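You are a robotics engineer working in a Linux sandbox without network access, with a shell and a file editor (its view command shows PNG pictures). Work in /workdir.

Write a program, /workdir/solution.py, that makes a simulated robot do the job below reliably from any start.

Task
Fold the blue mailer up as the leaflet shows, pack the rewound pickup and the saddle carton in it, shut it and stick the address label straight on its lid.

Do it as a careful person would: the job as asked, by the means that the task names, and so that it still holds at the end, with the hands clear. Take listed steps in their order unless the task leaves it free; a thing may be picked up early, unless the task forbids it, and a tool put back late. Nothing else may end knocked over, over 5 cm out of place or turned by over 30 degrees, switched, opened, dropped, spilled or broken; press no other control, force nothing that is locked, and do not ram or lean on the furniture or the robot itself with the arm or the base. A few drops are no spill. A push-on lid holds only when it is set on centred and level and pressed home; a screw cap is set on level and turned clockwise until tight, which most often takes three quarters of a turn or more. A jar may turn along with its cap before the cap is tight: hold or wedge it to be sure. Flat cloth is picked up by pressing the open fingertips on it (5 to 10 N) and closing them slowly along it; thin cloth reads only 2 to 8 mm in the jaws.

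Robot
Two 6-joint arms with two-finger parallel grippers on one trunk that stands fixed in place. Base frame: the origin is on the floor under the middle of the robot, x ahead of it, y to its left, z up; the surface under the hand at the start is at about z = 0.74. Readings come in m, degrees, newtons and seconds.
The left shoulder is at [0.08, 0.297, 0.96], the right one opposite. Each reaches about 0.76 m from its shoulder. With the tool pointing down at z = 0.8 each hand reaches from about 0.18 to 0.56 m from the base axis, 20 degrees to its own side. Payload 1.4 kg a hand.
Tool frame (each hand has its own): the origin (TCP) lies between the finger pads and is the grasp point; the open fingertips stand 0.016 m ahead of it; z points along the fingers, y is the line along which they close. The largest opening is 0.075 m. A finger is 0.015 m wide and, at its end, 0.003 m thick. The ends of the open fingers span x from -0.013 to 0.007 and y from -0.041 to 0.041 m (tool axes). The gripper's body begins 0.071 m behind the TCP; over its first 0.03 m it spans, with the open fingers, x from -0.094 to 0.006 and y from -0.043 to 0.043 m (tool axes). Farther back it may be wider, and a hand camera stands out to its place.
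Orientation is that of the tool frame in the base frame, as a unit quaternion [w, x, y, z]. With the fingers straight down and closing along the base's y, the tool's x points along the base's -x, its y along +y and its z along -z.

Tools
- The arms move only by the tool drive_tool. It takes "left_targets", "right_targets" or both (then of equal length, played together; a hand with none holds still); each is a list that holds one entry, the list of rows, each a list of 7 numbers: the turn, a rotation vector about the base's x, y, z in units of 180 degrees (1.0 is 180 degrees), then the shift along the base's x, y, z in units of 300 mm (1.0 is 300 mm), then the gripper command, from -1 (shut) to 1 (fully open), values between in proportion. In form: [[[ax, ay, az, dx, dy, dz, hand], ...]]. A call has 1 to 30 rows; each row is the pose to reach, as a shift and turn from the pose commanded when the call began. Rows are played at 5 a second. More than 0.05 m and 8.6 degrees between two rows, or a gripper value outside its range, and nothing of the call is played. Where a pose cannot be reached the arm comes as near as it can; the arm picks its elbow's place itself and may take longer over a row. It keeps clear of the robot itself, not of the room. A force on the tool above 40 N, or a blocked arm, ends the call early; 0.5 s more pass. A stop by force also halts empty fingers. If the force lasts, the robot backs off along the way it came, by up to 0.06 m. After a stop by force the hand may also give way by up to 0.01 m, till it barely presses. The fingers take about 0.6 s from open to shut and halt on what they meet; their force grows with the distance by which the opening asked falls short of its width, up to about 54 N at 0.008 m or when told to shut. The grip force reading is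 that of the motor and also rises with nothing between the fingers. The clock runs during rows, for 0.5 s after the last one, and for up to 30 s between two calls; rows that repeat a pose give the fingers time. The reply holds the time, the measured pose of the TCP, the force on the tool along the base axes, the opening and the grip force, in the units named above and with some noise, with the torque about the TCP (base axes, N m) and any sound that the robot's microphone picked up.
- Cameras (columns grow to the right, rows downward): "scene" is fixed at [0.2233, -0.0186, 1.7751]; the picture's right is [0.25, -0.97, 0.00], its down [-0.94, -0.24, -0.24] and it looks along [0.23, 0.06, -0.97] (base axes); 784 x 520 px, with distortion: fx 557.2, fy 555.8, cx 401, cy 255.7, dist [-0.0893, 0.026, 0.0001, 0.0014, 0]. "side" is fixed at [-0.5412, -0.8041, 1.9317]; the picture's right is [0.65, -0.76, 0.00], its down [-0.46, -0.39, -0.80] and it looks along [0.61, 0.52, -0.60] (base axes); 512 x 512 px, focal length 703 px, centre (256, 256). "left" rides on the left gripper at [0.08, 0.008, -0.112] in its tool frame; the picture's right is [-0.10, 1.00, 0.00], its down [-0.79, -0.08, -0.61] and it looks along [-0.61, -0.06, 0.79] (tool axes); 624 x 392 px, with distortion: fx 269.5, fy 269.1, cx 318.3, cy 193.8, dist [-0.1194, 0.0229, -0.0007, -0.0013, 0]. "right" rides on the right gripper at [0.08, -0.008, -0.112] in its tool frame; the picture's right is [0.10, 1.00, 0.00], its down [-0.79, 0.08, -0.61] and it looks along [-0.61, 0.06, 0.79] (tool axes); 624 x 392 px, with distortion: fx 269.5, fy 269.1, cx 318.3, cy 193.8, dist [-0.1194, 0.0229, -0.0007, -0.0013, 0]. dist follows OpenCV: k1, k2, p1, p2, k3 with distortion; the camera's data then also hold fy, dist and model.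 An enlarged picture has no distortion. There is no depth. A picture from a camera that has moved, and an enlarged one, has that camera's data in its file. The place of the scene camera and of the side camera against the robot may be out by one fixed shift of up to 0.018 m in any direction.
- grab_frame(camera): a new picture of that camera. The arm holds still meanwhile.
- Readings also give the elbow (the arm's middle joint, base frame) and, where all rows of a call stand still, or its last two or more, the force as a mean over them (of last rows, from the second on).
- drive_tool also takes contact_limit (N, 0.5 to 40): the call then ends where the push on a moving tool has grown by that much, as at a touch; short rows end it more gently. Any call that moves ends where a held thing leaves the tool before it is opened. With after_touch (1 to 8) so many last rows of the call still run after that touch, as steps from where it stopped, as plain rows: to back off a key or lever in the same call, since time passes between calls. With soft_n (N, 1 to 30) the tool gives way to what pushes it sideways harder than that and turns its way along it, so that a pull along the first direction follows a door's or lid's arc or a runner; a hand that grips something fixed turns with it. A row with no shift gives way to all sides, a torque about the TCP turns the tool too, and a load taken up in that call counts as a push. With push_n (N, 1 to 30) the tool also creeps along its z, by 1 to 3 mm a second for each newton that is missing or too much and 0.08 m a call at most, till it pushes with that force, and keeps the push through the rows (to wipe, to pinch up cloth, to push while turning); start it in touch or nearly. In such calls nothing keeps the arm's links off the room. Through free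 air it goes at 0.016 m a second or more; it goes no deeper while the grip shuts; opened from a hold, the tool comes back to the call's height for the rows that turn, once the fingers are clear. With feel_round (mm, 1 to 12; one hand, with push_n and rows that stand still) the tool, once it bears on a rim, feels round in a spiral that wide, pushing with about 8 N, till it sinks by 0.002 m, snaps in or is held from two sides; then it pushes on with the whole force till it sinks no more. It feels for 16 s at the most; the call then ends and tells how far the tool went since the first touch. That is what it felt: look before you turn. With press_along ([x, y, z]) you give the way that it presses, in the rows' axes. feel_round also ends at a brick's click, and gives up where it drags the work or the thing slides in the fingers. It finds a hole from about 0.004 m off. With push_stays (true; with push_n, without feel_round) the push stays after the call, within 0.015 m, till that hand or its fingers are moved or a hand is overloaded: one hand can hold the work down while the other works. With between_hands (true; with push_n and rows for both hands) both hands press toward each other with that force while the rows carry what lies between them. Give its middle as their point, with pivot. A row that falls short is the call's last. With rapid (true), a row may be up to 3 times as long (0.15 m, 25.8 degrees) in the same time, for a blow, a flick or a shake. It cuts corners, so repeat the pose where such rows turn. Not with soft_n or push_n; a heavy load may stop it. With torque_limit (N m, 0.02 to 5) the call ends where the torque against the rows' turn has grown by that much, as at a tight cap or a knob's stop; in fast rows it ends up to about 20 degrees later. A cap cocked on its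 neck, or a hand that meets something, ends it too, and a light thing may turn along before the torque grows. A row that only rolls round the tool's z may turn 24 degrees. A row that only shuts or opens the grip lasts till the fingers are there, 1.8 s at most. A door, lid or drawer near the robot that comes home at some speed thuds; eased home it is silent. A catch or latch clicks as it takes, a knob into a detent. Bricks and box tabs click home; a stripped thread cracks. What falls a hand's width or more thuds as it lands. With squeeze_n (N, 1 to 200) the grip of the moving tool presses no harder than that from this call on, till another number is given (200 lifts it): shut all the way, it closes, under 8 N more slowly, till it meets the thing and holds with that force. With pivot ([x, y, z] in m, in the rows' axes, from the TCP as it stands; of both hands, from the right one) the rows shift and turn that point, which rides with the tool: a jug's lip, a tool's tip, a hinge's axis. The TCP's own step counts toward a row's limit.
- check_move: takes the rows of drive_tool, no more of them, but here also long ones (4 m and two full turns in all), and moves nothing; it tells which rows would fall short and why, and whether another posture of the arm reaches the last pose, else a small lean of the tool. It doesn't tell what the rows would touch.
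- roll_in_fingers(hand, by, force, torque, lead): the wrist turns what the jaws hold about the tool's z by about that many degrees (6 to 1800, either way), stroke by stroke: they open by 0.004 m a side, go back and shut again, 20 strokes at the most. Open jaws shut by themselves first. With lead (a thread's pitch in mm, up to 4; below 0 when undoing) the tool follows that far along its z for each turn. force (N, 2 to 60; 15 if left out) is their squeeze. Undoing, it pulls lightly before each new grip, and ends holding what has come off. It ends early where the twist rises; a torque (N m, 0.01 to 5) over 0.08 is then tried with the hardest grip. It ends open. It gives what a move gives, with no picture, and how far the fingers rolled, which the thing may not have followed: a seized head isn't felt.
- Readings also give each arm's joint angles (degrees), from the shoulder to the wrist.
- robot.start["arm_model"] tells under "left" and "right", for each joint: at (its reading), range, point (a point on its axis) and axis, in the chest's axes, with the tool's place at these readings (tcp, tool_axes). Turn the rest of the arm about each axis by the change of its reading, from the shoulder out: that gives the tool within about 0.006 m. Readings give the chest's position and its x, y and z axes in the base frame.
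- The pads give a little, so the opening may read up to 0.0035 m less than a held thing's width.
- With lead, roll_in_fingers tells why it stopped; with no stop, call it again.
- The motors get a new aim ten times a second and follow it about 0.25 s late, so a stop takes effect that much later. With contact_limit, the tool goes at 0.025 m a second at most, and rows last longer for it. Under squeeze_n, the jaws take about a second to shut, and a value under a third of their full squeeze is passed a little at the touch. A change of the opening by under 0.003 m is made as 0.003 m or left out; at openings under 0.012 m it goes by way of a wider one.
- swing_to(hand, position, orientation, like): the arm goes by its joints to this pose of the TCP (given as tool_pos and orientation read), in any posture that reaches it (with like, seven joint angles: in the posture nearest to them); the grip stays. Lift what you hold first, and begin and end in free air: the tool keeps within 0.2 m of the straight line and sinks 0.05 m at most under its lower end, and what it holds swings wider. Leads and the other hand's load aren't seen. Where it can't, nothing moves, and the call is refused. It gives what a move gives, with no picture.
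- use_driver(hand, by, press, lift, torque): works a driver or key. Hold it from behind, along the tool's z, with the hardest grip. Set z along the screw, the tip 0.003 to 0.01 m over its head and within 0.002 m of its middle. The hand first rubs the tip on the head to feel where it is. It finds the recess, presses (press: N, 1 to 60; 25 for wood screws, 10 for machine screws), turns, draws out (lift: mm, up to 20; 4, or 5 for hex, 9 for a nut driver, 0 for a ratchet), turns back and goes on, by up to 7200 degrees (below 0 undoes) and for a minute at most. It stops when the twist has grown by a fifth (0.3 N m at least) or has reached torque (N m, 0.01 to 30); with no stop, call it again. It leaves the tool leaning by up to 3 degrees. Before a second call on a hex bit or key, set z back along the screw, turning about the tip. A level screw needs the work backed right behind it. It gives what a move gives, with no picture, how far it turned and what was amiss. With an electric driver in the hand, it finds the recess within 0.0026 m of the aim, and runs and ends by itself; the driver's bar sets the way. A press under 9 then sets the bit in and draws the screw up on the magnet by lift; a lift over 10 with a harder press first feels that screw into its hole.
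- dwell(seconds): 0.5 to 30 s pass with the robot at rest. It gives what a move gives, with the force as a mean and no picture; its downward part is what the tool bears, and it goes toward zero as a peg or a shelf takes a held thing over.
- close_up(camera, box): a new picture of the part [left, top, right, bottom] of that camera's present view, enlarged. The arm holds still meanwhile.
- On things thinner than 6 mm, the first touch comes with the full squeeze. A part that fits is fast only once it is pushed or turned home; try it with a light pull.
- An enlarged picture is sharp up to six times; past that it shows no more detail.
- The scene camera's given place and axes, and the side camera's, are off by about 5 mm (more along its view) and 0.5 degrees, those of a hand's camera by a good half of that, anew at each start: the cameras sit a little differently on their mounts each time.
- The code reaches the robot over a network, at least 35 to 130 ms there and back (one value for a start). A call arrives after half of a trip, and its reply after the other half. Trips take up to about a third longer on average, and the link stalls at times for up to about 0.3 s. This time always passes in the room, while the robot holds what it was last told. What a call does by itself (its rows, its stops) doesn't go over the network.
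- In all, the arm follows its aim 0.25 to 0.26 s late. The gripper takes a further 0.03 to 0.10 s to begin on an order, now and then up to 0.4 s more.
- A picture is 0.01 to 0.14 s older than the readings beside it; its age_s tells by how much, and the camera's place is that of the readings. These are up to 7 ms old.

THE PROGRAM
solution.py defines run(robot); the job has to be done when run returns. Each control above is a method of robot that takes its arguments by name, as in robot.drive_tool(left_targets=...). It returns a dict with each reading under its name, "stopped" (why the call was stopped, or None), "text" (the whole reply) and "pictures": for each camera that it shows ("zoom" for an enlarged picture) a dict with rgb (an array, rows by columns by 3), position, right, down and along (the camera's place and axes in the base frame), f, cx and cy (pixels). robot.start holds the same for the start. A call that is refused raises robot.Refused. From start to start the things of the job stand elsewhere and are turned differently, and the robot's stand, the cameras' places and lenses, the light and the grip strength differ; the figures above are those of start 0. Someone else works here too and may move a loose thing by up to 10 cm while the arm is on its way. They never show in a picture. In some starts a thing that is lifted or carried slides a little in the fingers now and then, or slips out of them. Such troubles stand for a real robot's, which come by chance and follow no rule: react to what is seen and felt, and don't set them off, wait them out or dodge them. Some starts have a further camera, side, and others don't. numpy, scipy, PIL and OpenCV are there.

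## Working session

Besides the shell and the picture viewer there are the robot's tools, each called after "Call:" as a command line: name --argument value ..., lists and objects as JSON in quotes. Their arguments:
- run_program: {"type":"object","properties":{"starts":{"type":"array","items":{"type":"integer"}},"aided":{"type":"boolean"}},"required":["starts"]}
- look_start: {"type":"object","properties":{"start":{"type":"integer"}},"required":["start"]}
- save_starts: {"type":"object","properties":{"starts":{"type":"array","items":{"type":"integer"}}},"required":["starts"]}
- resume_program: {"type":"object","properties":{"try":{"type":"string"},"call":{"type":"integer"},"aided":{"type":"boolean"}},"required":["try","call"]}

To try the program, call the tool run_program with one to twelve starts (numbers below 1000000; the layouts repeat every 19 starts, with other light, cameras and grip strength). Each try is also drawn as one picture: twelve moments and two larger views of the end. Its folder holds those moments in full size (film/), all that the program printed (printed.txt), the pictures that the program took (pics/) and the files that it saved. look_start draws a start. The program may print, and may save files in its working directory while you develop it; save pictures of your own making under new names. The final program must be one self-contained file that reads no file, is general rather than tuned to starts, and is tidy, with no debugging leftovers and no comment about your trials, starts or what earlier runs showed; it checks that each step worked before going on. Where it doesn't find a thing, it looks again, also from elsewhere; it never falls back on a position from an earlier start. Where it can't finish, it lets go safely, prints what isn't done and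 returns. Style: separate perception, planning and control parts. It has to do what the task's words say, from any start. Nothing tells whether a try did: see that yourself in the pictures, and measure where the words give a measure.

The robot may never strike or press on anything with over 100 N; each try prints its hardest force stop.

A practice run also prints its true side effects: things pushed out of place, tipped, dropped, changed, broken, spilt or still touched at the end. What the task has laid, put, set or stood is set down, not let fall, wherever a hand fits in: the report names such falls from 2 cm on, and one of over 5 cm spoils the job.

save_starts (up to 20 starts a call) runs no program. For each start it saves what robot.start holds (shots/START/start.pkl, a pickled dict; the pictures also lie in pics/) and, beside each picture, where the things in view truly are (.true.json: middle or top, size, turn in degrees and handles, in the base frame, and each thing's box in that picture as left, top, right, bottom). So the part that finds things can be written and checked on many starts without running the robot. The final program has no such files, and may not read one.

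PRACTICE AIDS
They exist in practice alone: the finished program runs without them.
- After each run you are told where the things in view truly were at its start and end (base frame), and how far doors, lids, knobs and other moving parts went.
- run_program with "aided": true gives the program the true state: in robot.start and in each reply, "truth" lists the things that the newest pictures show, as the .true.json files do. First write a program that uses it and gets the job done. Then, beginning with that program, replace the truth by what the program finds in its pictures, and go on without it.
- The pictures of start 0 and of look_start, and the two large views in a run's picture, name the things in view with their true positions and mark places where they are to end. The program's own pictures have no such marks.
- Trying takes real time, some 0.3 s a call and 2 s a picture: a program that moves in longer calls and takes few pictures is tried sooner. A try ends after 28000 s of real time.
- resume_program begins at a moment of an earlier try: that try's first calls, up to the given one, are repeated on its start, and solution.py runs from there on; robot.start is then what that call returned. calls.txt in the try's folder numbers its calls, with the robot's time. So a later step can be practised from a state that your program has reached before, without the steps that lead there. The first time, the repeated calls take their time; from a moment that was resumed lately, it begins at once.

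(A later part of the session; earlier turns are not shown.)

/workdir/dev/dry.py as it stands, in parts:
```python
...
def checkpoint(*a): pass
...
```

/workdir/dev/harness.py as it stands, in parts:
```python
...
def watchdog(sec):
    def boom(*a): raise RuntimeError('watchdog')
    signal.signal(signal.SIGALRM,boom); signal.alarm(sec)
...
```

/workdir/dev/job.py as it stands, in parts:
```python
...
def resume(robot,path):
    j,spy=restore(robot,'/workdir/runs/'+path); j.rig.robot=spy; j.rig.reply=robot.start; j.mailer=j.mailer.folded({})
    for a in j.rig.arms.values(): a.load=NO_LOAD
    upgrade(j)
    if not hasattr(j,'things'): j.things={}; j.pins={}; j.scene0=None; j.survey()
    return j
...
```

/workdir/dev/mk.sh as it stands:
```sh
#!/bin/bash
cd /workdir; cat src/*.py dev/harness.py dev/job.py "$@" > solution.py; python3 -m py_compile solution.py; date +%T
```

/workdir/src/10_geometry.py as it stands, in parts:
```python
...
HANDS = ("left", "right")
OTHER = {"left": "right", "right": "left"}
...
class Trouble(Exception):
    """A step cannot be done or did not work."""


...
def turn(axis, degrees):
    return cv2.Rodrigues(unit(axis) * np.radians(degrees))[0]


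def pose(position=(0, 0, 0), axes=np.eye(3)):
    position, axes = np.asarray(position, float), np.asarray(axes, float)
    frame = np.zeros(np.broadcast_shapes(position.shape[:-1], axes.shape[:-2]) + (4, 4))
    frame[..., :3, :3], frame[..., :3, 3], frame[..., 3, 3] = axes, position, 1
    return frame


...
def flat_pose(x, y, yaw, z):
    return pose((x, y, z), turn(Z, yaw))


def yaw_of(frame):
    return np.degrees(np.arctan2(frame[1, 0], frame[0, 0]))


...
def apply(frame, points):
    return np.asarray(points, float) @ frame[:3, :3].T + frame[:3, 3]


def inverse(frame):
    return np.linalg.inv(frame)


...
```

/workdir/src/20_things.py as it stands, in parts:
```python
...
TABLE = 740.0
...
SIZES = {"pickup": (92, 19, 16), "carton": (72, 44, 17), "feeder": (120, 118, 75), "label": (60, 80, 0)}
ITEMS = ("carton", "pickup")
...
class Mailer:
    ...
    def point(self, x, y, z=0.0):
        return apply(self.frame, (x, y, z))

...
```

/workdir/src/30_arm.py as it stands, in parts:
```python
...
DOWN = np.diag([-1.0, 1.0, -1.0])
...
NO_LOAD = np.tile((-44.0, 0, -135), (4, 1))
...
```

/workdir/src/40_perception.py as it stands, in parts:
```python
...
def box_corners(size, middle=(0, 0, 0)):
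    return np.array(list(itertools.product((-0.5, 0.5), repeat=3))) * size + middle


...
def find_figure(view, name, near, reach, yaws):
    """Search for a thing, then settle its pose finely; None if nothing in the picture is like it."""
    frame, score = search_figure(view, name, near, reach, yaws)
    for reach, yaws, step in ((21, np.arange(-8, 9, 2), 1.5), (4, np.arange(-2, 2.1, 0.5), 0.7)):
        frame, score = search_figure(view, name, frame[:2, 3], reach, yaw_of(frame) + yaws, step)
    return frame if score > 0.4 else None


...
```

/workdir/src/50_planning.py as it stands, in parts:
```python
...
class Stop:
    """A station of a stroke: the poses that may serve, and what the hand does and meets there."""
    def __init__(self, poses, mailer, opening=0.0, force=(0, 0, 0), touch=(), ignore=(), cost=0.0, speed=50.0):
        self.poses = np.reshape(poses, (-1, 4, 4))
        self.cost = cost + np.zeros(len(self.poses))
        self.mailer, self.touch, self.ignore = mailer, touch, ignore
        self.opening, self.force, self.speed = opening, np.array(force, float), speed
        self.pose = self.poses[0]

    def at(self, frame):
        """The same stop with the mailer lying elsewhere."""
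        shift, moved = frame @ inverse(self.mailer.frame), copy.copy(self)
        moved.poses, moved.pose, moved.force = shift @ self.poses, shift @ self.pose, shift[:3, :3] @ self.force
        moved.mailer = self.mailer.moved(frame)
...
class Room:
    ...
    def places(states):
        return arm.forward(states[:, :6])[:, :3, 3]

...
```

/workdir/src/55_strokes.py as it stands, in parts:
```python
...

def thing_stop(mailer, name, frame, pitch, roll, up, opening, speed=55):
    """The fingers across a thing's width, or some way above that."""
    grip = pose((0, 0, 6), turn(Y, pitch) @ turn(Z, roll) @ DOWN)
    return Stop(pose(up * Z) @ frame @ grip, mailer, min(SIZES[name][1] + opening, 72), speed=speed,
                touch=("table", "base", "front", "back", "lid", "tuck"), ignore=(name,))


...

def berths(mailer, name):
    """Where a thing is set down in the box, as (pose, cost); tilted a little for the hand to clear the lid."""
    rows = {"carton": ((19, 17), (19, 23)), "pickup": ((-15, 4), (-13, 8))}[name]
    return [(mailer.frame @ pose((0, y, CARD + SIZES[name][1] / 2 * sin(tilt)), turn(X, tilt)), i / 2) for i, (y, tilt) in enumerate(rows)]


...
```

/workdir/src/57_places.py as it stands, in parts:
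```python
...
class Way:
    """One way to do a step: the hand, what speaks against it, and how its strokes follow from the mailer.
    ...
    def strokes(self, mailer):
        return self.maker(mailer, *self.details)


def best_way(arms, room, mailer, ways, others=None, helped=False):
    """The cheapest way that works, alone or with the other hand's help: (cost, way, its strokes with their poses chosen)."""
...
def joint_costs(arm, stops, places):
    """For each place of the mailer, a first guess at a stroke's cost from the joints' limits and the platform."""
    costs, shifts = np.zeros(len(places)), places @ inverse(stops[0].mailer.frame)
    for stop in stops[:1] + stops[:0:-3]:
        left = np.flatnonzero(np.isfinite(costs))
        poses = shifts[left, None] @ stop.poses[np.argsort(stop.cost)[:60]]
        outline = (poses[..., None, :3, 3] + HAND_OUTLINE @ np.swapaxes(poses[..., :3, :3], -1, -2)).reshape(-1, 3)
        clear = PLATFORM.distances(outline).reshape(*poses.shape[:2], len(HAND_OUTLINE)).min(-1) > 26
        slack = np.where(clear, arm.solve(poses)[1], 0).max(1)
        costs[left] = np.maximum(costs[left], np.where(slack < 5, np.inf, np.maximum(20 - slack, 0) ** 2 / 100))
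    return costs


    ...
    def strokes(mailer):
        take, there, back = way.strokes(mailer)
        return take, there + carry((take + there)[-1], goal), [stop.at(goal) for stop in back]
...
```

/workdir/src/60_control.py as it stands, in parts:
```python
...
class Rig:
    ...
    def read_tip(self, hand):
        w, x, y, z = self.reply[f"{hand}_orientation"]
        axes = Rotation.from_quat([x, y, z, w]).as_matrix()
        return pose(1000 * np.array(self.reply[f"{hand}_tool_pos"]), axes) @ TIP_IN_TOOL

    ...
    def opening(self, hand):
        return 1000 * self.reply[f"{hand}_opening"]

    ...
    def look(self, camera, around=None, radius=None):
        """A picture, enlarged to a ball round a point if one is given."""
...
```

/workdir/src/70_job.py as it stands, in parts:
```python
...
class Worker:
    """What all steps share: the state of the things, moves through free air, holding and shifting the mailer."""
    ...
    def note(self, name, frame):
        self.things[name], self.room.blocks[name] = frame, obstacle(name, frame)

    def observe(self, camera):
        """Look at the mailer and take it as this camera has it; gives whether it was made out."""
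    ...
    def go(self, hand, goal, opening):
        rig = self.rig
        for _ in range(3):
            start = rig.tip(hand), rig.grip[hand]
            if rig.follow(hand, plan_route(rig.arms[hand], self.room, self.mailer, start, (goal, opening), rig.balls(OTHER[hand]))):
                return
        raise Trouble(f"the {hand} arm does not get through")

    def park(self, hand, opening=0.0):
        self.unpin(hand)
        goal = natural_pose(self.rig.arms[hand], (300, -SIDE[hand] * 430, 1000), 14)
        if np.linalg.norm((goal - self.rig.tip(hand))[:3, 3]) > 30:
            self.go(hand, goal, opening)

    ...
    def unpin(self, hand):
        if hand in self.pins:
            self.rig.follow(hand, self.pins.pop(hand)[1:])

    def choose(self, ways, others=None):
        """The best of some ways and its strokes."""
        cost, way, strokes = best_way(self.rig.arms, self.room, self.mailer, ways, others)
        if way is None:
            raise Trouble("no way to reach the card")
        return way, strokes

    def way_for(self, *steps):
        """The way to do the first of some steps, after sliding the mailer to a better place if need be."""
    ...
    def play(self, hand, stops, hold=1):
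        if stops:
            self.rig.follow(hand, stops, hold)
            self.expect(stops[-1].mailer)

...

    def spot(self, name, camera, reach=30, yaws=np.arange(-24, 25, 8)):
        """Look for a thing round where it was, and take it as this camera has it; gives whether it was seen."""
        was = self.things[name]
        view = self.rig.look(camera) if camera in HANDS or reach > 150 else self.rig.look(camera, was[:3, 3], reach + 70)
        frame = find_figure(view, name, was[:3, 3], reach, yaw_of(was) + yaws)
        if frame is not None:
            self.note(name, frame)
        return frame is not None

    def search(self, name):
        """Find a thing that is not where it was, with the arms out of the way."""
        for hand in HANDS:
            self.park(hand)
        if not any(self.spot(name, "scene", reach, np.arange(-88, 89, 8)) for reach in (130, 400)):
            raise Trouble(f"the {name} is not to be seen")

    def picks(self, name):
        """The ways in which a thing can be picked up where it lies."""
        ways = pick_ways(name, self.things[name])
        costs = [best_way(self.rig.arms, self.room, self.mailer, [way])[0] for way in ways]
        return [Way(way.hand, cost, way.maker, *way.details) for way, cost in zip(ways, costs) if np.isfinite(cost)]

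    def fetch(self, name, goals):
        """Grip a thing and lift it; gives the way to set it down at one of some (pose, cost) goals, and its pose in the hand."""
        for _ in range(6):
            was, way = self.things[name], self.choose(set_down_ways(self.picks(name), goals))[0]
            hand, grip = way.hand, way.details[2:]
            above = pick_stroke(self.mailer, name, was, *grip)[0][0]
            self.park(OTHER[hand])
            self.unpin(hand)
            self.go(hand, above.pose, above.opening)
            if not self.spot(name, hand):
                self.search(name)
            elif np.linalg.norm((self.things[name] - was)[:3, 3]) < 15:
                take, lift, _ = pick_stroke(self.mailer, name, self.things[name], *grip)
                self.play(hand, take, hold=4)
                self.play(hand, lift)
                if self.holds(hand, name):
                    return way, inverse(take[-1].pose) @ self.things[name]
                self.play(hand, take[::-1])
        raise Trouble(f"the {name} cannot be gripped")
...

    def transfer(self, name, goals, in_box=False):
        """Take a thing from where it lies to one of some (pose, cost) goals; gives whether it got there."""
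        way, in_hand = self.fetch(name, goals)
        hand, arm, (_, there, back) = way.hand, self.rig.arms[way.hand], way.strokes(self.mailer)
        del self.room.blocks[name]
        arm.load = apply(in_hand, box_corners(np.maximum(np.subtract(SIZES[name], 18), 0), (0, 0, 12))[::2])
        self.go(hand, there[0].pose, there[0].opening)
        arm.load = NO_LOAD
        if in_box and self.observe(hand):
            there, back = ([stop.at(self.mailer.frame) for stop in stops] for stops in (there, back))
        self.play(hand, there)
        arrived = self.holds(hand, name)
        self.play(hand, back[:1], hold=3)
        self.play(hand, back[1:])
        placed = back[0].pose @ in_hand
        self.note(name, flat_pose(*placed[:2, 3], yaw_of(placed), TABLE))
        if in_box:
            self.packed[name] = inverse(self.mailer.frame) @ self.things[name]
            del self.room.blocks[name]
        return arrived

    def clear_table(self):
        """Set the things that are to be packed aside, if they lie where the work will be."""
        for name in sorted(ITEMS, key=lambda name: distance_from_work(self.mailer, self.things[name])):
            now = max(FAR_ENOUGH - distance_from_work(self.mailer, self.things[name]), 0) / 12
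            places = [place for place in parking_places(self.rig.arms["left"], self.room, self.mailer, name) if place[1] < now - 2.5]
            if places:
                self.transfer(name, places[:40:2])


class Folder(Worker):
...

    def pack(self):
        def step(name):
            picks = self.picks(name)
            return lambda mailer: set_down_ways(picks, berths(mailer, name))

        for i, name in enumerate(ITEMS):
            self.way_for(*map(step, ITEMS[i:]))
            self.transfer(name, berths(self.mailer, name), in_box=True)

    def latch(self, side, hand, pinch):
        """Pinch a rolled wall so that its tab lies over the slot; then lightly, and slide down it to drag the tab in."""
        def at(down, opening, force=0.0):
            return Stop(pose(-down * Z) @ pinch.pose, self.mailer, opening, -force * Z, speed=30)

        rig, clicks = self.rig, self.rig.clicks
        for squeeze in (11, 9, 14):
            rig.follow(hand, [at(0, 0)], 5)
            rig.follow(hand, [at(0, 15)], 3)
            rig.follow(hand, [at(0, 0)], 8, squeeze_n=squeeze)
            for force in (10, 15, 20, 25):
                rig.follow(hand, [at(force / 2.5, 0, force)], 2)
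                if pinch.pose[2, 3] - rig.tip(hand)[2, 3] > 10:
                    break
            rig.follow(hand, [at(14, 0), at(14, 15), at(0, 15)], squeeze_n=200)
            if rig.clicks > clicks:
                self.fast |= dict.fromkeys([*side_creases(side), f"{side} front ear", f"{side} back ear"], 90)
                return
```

View /tmp/m.png

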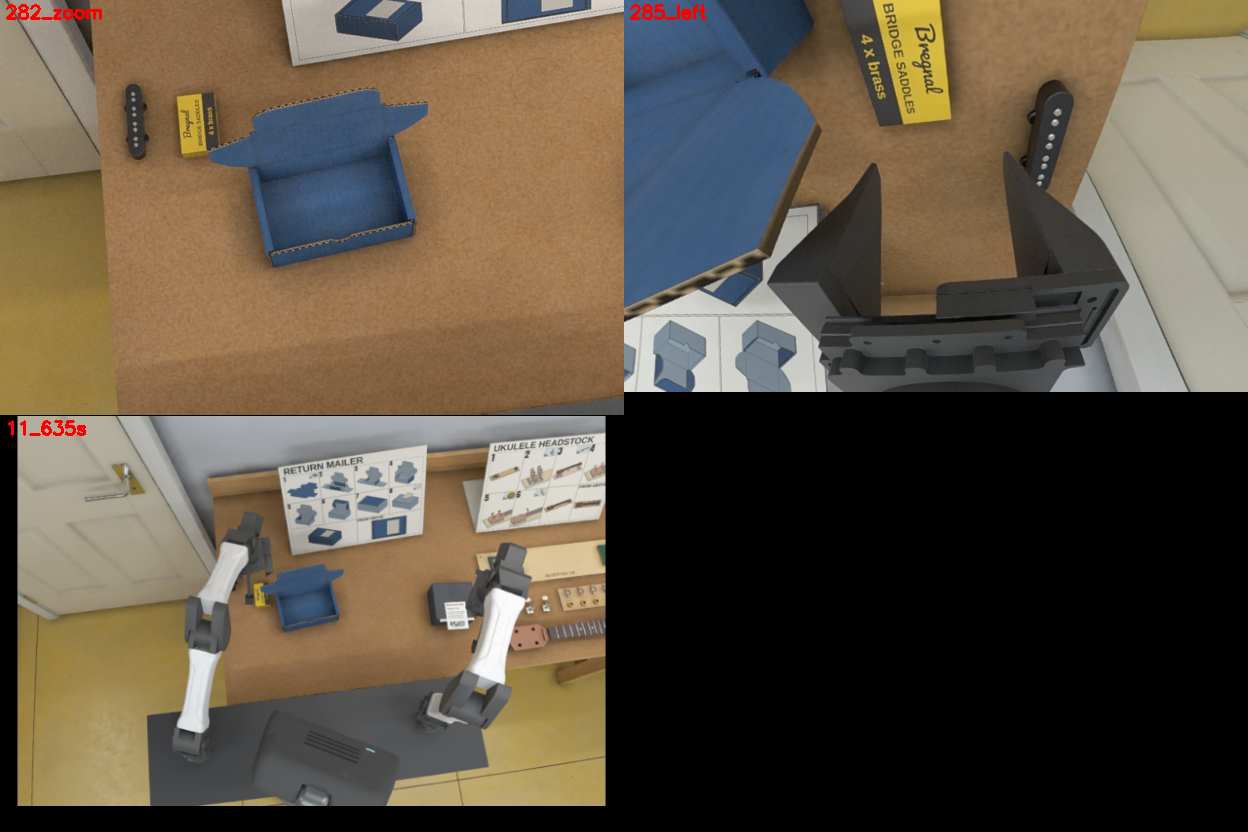

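```bash
cd /workdir; python3 - <<'E'
p='src/50_planning.py'; s=open(p).read()
s=s.replace('''        self.pose = self.poses[0]

    def at(self, frame):
        """The same stop with the mailer lying elsewhere."""
        shift, moved = frame @ inverse(self.mailer.frame), copy.copy(self)
''','''        self.pose, self.apart = self.poses[0], False

    def at(self, frame):
        """The same stop with the mailer lying elsewhere; one that is apart from the mailer stays where it is."""
        shift, moved = np.eye(4) if self.apart else frame @ inverse(self.mailer.frame), copy.copy(self)
''')
open(p,'w').write(s)
p='src/57_places.py'; s=open(p).read()
s=s.replace('''    for stop in stops[:1] + stops[:0:-3]:
''','''    stops = [stop for stop in stops if not stop.apart]
    for stop in stops[:1] + stops[:0:-3]:
''')
open(p,'w').write(s)

p='src/55_strokes.py'; s=open(p).read()
a=s.index("def thing_stop"); b=s.index("def berths")
s=s[:a]+'''def thing_stop(mailer, name, frame, pitch, roll, apart, up, opening, speed=55):
    """The fingers across a thing's width, or some way above that."""
    grip = pose((0, 0, 6), turn(Y, pitch) @ turn(Z, roll) @ DOWN)
    stop = Stop(pose(up * Z) @ frame @ grip, mailer, min(SIZES[name][1] + opening, 72), speed=speed,
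                touch=("table", "base", "front", "back", "lid", "tuck"), ignore=(name,))
    stop.apart = apart
    return stop


def pick_stroke(mailer, name, start, pitch, roll):
    stop = functools.partial(thing_stop, mailer, name, start, pitch, roll, True)
    return [stop(55, 30), stop(25, 30), stop(0, 30, 40), stop(0, -7, 30)], [stop(22, -7)], []


def transfer_stroke(mailer, name, start, pitch, roll, goal):
    """Grip a thing; lift it and lower it at a goal, from over the box's walls if that is where it goes; and leave it."""
    in_box = np.linalg.norm(goal[:3, 3] - mailer.point(0, 0)) < 60
    take, lift, _ = pick_stroke(mailer, name, start, pitch, roll)
    stop, high = functools.partial(thing_stop, mailer, name, goal, pitch, roll, not in_box), 72 if in_box else 22
    return take, lift + [stop(high, -7), stop(high / 2, -7), stop(8, -7), stop(-1, -7, 20)], [stop(0, 4, 20), stop(35, 4), stop(75, 4)]


def pick_ways(name, start):
    return [Way(hand, abs(pitch) / 30, pick_stroke, name, start, pitch, roll) for hand in HANDS for roll in (0, 180) for pitch in (0, 14, -14, 26, -26)]


def transfer_ways(picks, goals):
    """Ways to take a thing to one of some (pose, cost) goals after one of some ways to pick it up."""
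    return [Way(pick.hand, pick.cost + cost, transfer_stroke, *pick.details, goal @ pose(axes=turn(Z, flip)))
            for pick in picks for goal, cost in goals for flip in (0, 180)]


'''+s[b:]
open(p,'w').write(s)

p='src/70_job.py'; s=open(p).read()
a=s.index("    def spot(self"); b=s.index("    def clear_table")
s=s[:a]+'''    def spot(self, name, camera, reach=30, yaws=np.arange(-24, 25, 8)):
        """Look for a thing round where it was, and take it as this camera has it; gives whether it was seen."""
        was = self.things[name]
        view = self.rig.look(camera) if camera in HANDS or reach > 150 else self.rig.look(camera, was[:3, 3], reach + 70)
        frame = find_figure(view, name, was[:3, 3], reach, yaw_of(was) + yaws)
        if frame is not None:
            self.note(name, frame)
        return frame is not None

    def search(self, name):
        """Find a thing that is not where it was, with the arms out of the way."""
        for hand in HANDS:
            self.park(hand)
        if not any(self.spot(name, "scene", reach, np.arange(-88, 89, 8)) for reach in (130, 400)):
            raise Trouble(f"the {name} is not to be seen")

    def picks(self, name):
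        """The ways in which a thing can be picked up where it lies, once the mailer is out of the way."""
        elsewhere = self.mailer.moved(pose((2000, 0, TABLE)))
        return [way for way in pick_ways(name, self.things[name]) if best_way(self.rig.arms, self.room, elsewhere, [way])[1]]

    def holds(self, hand, name):
        return abs(self.rig.opening(hand) + 1 - SIZES[name][1]) < 3.5

    def fetch(self, way):
        """Grip a thing where the hand's camera sees it and lift it; gives its pose in the hand."""
        hand, (name, was, pitch, roll, _) = way.hand, way.details
        above = way.strokes(self.mailer)[0][0]
        self.park(OTHER[hand])
        self.unpin(hand)
        self.go(hand, above.pose, above.opening)
        if self.spot(name, hand) and np.linalg.norm((self.things[name] - was)[:3, 3]) < 15:
            take, lift, _ = pick_stroke(self.mailer, name, self.things[name], pitch, roll)
            self.play(hand, take, hold=4)
            self.play(hand, lift)
            if self.holds(hand, name):
                return inverse(take[-1].pose) @ self.things[name]
            self.play(hand, take[::-1])
        self.search(name)
        raise Setback(f"the {name} was not gripped")

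    def transfer(self, way):
        """Take a thing to its place."""
        hand, arm, name = way.hand, self.rig.arms[way.hand], way.details[0]
        in_hand, (_, (_, *there), back) = self.fetch(way), way.strokes(self.mailer)
        del self.room.blocks[name]
        arm.load = apply(in_hand, box_corners(np.maximum(np.subtract(SIZES[name], 18), 0), (0, 0, 12))[::2])
        self.go(hand, there[0].pose, there[0].opening)
        arm.load = NO_LOAD
        if not back[0].apart and self.observe(hand):
            there, back = ([stop.at(self.mailer.frame) for stop in stops] for stops in (there, back))
        self.play(hand, there)
        arrived = self.holds(hand, name)
        self.play(hand, back[:1], hold=3)
        self.play(hand, back[1:])
        placed = back[0].pose @ in_hand
        self.note(name, flat_pose(*placed[:2, 3], yaw_of(placed), TABLE))
        if not arrived:
            self.search(name)
            raise Setback(f"the {name} slipped out of the fingers")
        if not back[0].apart:
            self.packed[name] = inverse(self.mailer.frame) @ self.things[name]
            del self.room.blocks[name]

'''+s[b:]
s=s.replace("self.transfer(name, places[:40:2])","self.transfer(self.choose(transfer_ways(self.picks(name), places[:40:2]))[0])")
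a=s.index("    def pack(self"); b=s.index("    def latch")
s=s[:a]+'''    def pack(self):
        def step(name):
            picks = self.picks(name)
            return lambda mailer: transfer_ways(picks, berths(mailer, name))

        self.transfer(self.way_for(*(step(name) for name in ITEMS if name not in self.packed)))

'''+s[b:]
open(p,'w').write(s)
p='src/10_geometry.py'; s=open(p).read()
s=s.replace('''    """A step cannot be done or did not work."""
''','''    """A step cannot be done."""


class Setback(Trouble):
    """A step did not work, but may when it is planned afresh."""
''')
open(p,'w').write(s)
p='dev/job.py'; s=open(p).read()
a=s.index("    def transfer(s"); b=s.index("    def spot(")
s=s[:a]+'''    def transfer(s,way):
        name=way.details[0]; print('transfer',way.hand,way.details[2:4]); Worker.transfer(s,way); b=s.things[name]; print('moved',name,'->',b[:2,3],round(yaw_of(b))); checkpoint(s,s.rig,str(s.rig.robot.n))
'''+s[b:]
open(p,'w').write(s)
E
cat > dev/e34.py <<'E'
def run(robot):
    watchdog(900)
    j=resume(robot,'063_start3/ck_box.pkl'); rig=j.rig; spy=rig.robot
    rig.command['left']=rig.read_tip('left')
    for i in range(5):
        if len(j.packed)<2:
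            try: j.pack()
            except Setback as e: print(e)
    j.park('right'); j.park('left'); j.observe('scene'); checkpoint(j,rig,'packed')
E
dev/mk.sh dev/e34.py; time timeout 500 python3 dev/dry.py 3 2>&1 | tail -30
```

```text
00:43:49
transfer left (-14, 0)
moved carton -> [456.  -25.3] -84
cost inf
l ['pickup', 14, 180] 12 9=front:-4b60
l ['pickup', 26, 180] 12 9=front:-5b60
slide to [440. -20.] -70 from [437.1 -27.2] -84
way left strokes[] 0s 22@-176c179 22@-168c-174 22@-161c-166
transfer left (14, 180)
moved pickup -> [425.9 -25.1] 110
sim s 41.6
real	0m2.792s
user	0m3.097s
sys	0m0.100s
```

Call:
resume_program --try "063_start3" --call 231 --aided true

```text
start 3: the program ran to its end; ended at 705 s after 30 calls; force stops 0; side effects: none; picture: runs/065_start3/film.png
truly, at the start (base frame, m): blue mailer middle [0.355, -0.138, 0.741], turned -66.0 degrees; rewound pickup middle [0.29, 0.15, 0.748], turned 126.0 degrees; blue mailer inside top [0.358, -0.136, 0.743], turned -66.0 degrees; saddle carton middle [0.476, 0.147, 0.748], turned 41.0 degrees; address label middle [0.341, -0.446, 0.815], turned -94.0 degrees; blue mailer right front ear middle [0.325, -0.263, 0.741], turned to -0.0 degrees (shut 90.0, open 0.0); blue mailer front wall middle [0.282, -0.171, 0.741], turned to 0.0 degrees (shut 90.0, open 0.0); blue mailer right outer wall middle [0.401, -0.24, 0.741], turned to -0.0 degrees (shut 90.0, open 0.0); blue mailer right wall top middle [0.414, -0.27, 0.741], turned to -0.0 degrees (shut 90.0, open 0.0); blue mailer right inner wall middle [0.427, -0.298, 0.741], turned to -0.0 degrees (shut 90.0, open 0.0); label feeder middle [0.383, -0.45, 0.777], turned -94.0 degrees; blue mailer right back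 ear middle [0.469, -0.198, 0.741], turned to 0.0 degrees (shut 90.0, open 0.0); blue mailer left front ear middle [0.241, -0.077, 0.741], turned to -0.0 degrees (shut 90.0, open 0.0); blue mailer back wall middle [0.428, -0.104, 0.741], turned to -0.0 degrees (shut 90.0, open 0.0); blue mailer left outer wall middle [0.309, -0.035, 0.741], turned to -0.0 degrees (shut 90.0, open 0.0); blue mailer left wall top middle [0.295, -0.006, 0.741], turned to -0.0 degrees (shut 90.0, open 0.0)
truly, at the end (base frame, m): blue mailer middle [0.399, -0.094, 0.741], turned -69.0 degrees; rewound pickup middle [0.384, -0.1, 0.752], turned 112.0 degrees; blue mailer inside top [0.402, -0.092, 0.743], turned -69.0 degrees; saddle carton middle [0.419, -0.087, 0.751], turned -68.0 degrees; address label middle [0.341, -0.446, 0.815], turned -94.0 degrees; label feeder middle [0.383, -0.45, 0.777], turned -94.0 degrees; machine head middle [0.359, -0.591, 0.763], turned -86.0 degrees; machine head middle [0.359, -0.645, 0.763], turned -96.0 degrees; blue mailer right wall top middle [0.427, -0.169, 0.8], turned to 79.7 degrees (shut 90.0, open 0.0); blue mailer right lid wing middle [0.481, -0.162, 0.85], turned to -0.3 degrees (shut 90.0, open 0.0); blue mailer right front ear middle [0.399, -0.179, 0.769], turned to 89.4 degrees (shut 90.0, open 0.0); blue mailer right outer wall middle [0.428, -0.172, 0.771], turned to 89.6 degrees (shut 90.0, open 0.0); machine head middle [0.359, -0.695, 0.763], turned -87.0 degrees; blue mailer right inner wall middle [0.426, -0.165, 0.773], turned to 99.4 degrees (shut 90.0, open 0.0); blue mailer tuck flap middle [0.448, -0.075, 0.925], turned to 0.1 degrees (shut 90.0, open 0.0); blue mailer right back ear middle [0.454, -0.158, 0.769],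 turned to 89.4 degrees (shut 90.0, open 0.0)
truly, parts that move: blue mailer right front ear turns from 90 (shut) to 0 (open) degrees: -0 at the start, -0 to 89.4 on the way, 89.4 at the end; blue mailer front wall turns from 90 (shut) to 0 (open) degrees: 0 at the start, 0 to 89.3 on the way, 89.3 at the end; blue mailer right outer wall turns from 90 (shut) to 0 (open) degrees: -0 at the start, -0 to 89.6 on the way, 89.6 at the end; blue mailer right wall top turns from 90 (shut) to 0 (open) degrees: -0 at the start, -0 to 79.7 on the way, 79.7 at the end; blue mailer right inner wall turns from 90 (shut) to 0 (open) degrees: -0 at the start, -0 to 99.5 on the way, 99.4 at the end; blue mailer right back ear turns from 90 (shut) to 0 (open) degrees: 0 at the start, 0 to 89.4 on the way, 89.4 at the end; blue mailer left front ear turns from 90 (shut) to 0 (open) degrees: -0 at the start, -0 to 89.4 on the way, 89.4 at the end; blue mailer back wall turns from 90 (shut) to 0 (open) degrees: -0 at the start, -0 to 89.5 on the way, 89.5 at the end
transfer left (-14, 0)
[233] spot carton left True [509.  109.7] 0 d [-51.  -12.8] true [502, 108, 748] 0 t0
[235] spot carton scene True [464.   98.4] 0 d [-45.  -11.3] true [461, 99, 748] 0 t0
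the carton was not gripped
cost inf
l ['carton', -14, 0] 12 0=lw:-13b47 1=lw:-20b104 2=lw:-36b135 3=lw:-36b135 4=lw:-20b104
l ['carton', -26, 0] 12 0=lw:-13b47 1=lw:-17b104 2=lw:-19b104 3=lw:-19b104 4=lw:-19b104
slide to [ 400. -100.] -70 from [437.1 -27.2] -84
way left strokes[] 0s 22@-176c179 22@-171c-176 22@-166c-171 22@-161c-166
[237] seen l d[-1,5,-6]y1 front=89 back=89 lfe=90 lbe=90 lo=90 lt=90 li=90 rfe=90 rbe=90 ro=90 rt=90!80 ri=90
[238] 4/4 l[-31,-51,48] e[-1,2,5] F[-1,1,1] o2.5 M[-2,3]y1t1 rt=80/90 ri=99/90
[239] 4/4 l[47,-106,48] e[-4,3,4] F[-3,-1,1] o2.5 M[65,-43]y15t1 rt=80/90 ri=99/90
[240] 4/4 l[-45,-52,84] e[1,2,2] F[2,1,-1] o43.6 M[-1,8]y2t0 rt=80/90
[241] seen l d[-4,6,0]y2 front=89 back=89 lfe=90 lbe=90 lo=90 lt=90 li=90 rfe=90 rbe=90 ro=90 rt=90!80 ri=90
CK 241 241
way_for inf 12s
transfer left (-14, 0)
[243] spot carton left True [468.5 101.4] 0 d [4.5 3. ] true [461, 99, 748] 0 t0
[244] 4/4 l[-157,133,9] e[1,2,3] F[-1,-2,1] o42.8 M[0,0]y0t0 
[245] 1/1 l[-162,130,24] e[-4,-2,-4] F[1,0,-1] o42.8 M[0,0]y0t0 
[247] seen l d[1,-1,-1]y-0 front=92 back=88 lfe=90 lbe=90 lo=90 lt=90 li=90 rfe=90 rbe=90 ro=90 rt=90!80 ri=90!99
[248] 4/4 l[0,19,22] e[0,1,8] F[0,-1,0] o42.8 M[0,0]y0t0 rt=80/90 ri=99/90
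[249] 1/1 l[-1,18,20] e[-1,1,5] F[2,0,0] o47.9 M[0,0]y0t0 rt=80/90 ri=99/90
[250] 2/2 l[-1,18,88] e[-1,1,-2] F[-1,0,-1] o47.9 M[0,0]y0t0 rt=80/90 ri=99/90
moved carton -> [421.4 -88.3] -69
CK 250 250
transfer left (14, 180)
[252] spot pickup left True [577.8 196.7] 178 d [-2.2 -0.8] true [571, 193, 748] 179 t0
[253] 4/4 l[-209,271,14] e[0,3,7] F[-2,-2,1] o17.6 M[0,0]y0t0 
[254] 1/1 l[-210,266,24] e[-2,-2,-5] F[5,9,-3] o17.6 M[0,0]y0t0 
[256] seen l d[0,5,0]y-1 front=86 back=90 lfe=90 lbe=90 lo=90 lt=90 li=90 rfe=90 rbe=90 ro=90 rt=90!80 ri=90!99
[257] 4/4 l[0,-14,34] e[0,2,26] F[3,0,9] o17.6 M[0,0]y0t0 rt=80/90 ri=99/90
[258] 1/1 l[0,-14,23] e[0,2,14] F[-3,-1,4] o22.7 M[0,0]y0t0 rt=80/90 ri=99/90
[259] 2/2 l[-3,-14,84] e[-3,2,0] F[-2,0,-1] o22.7 M[0,0]y0t0 rt=80/90 ri=99/90
moved pickup -> [394.5 -99. ] 111
CK 259 259
[261] seen s d[0,-6,1]y0 front=88 back=89 lfe=90 lbe=90 lo=90 lt=90 li=90 rfe=90 rbe=90 ro=90 rt=90!80 ri=90!99
CK packed 261
```

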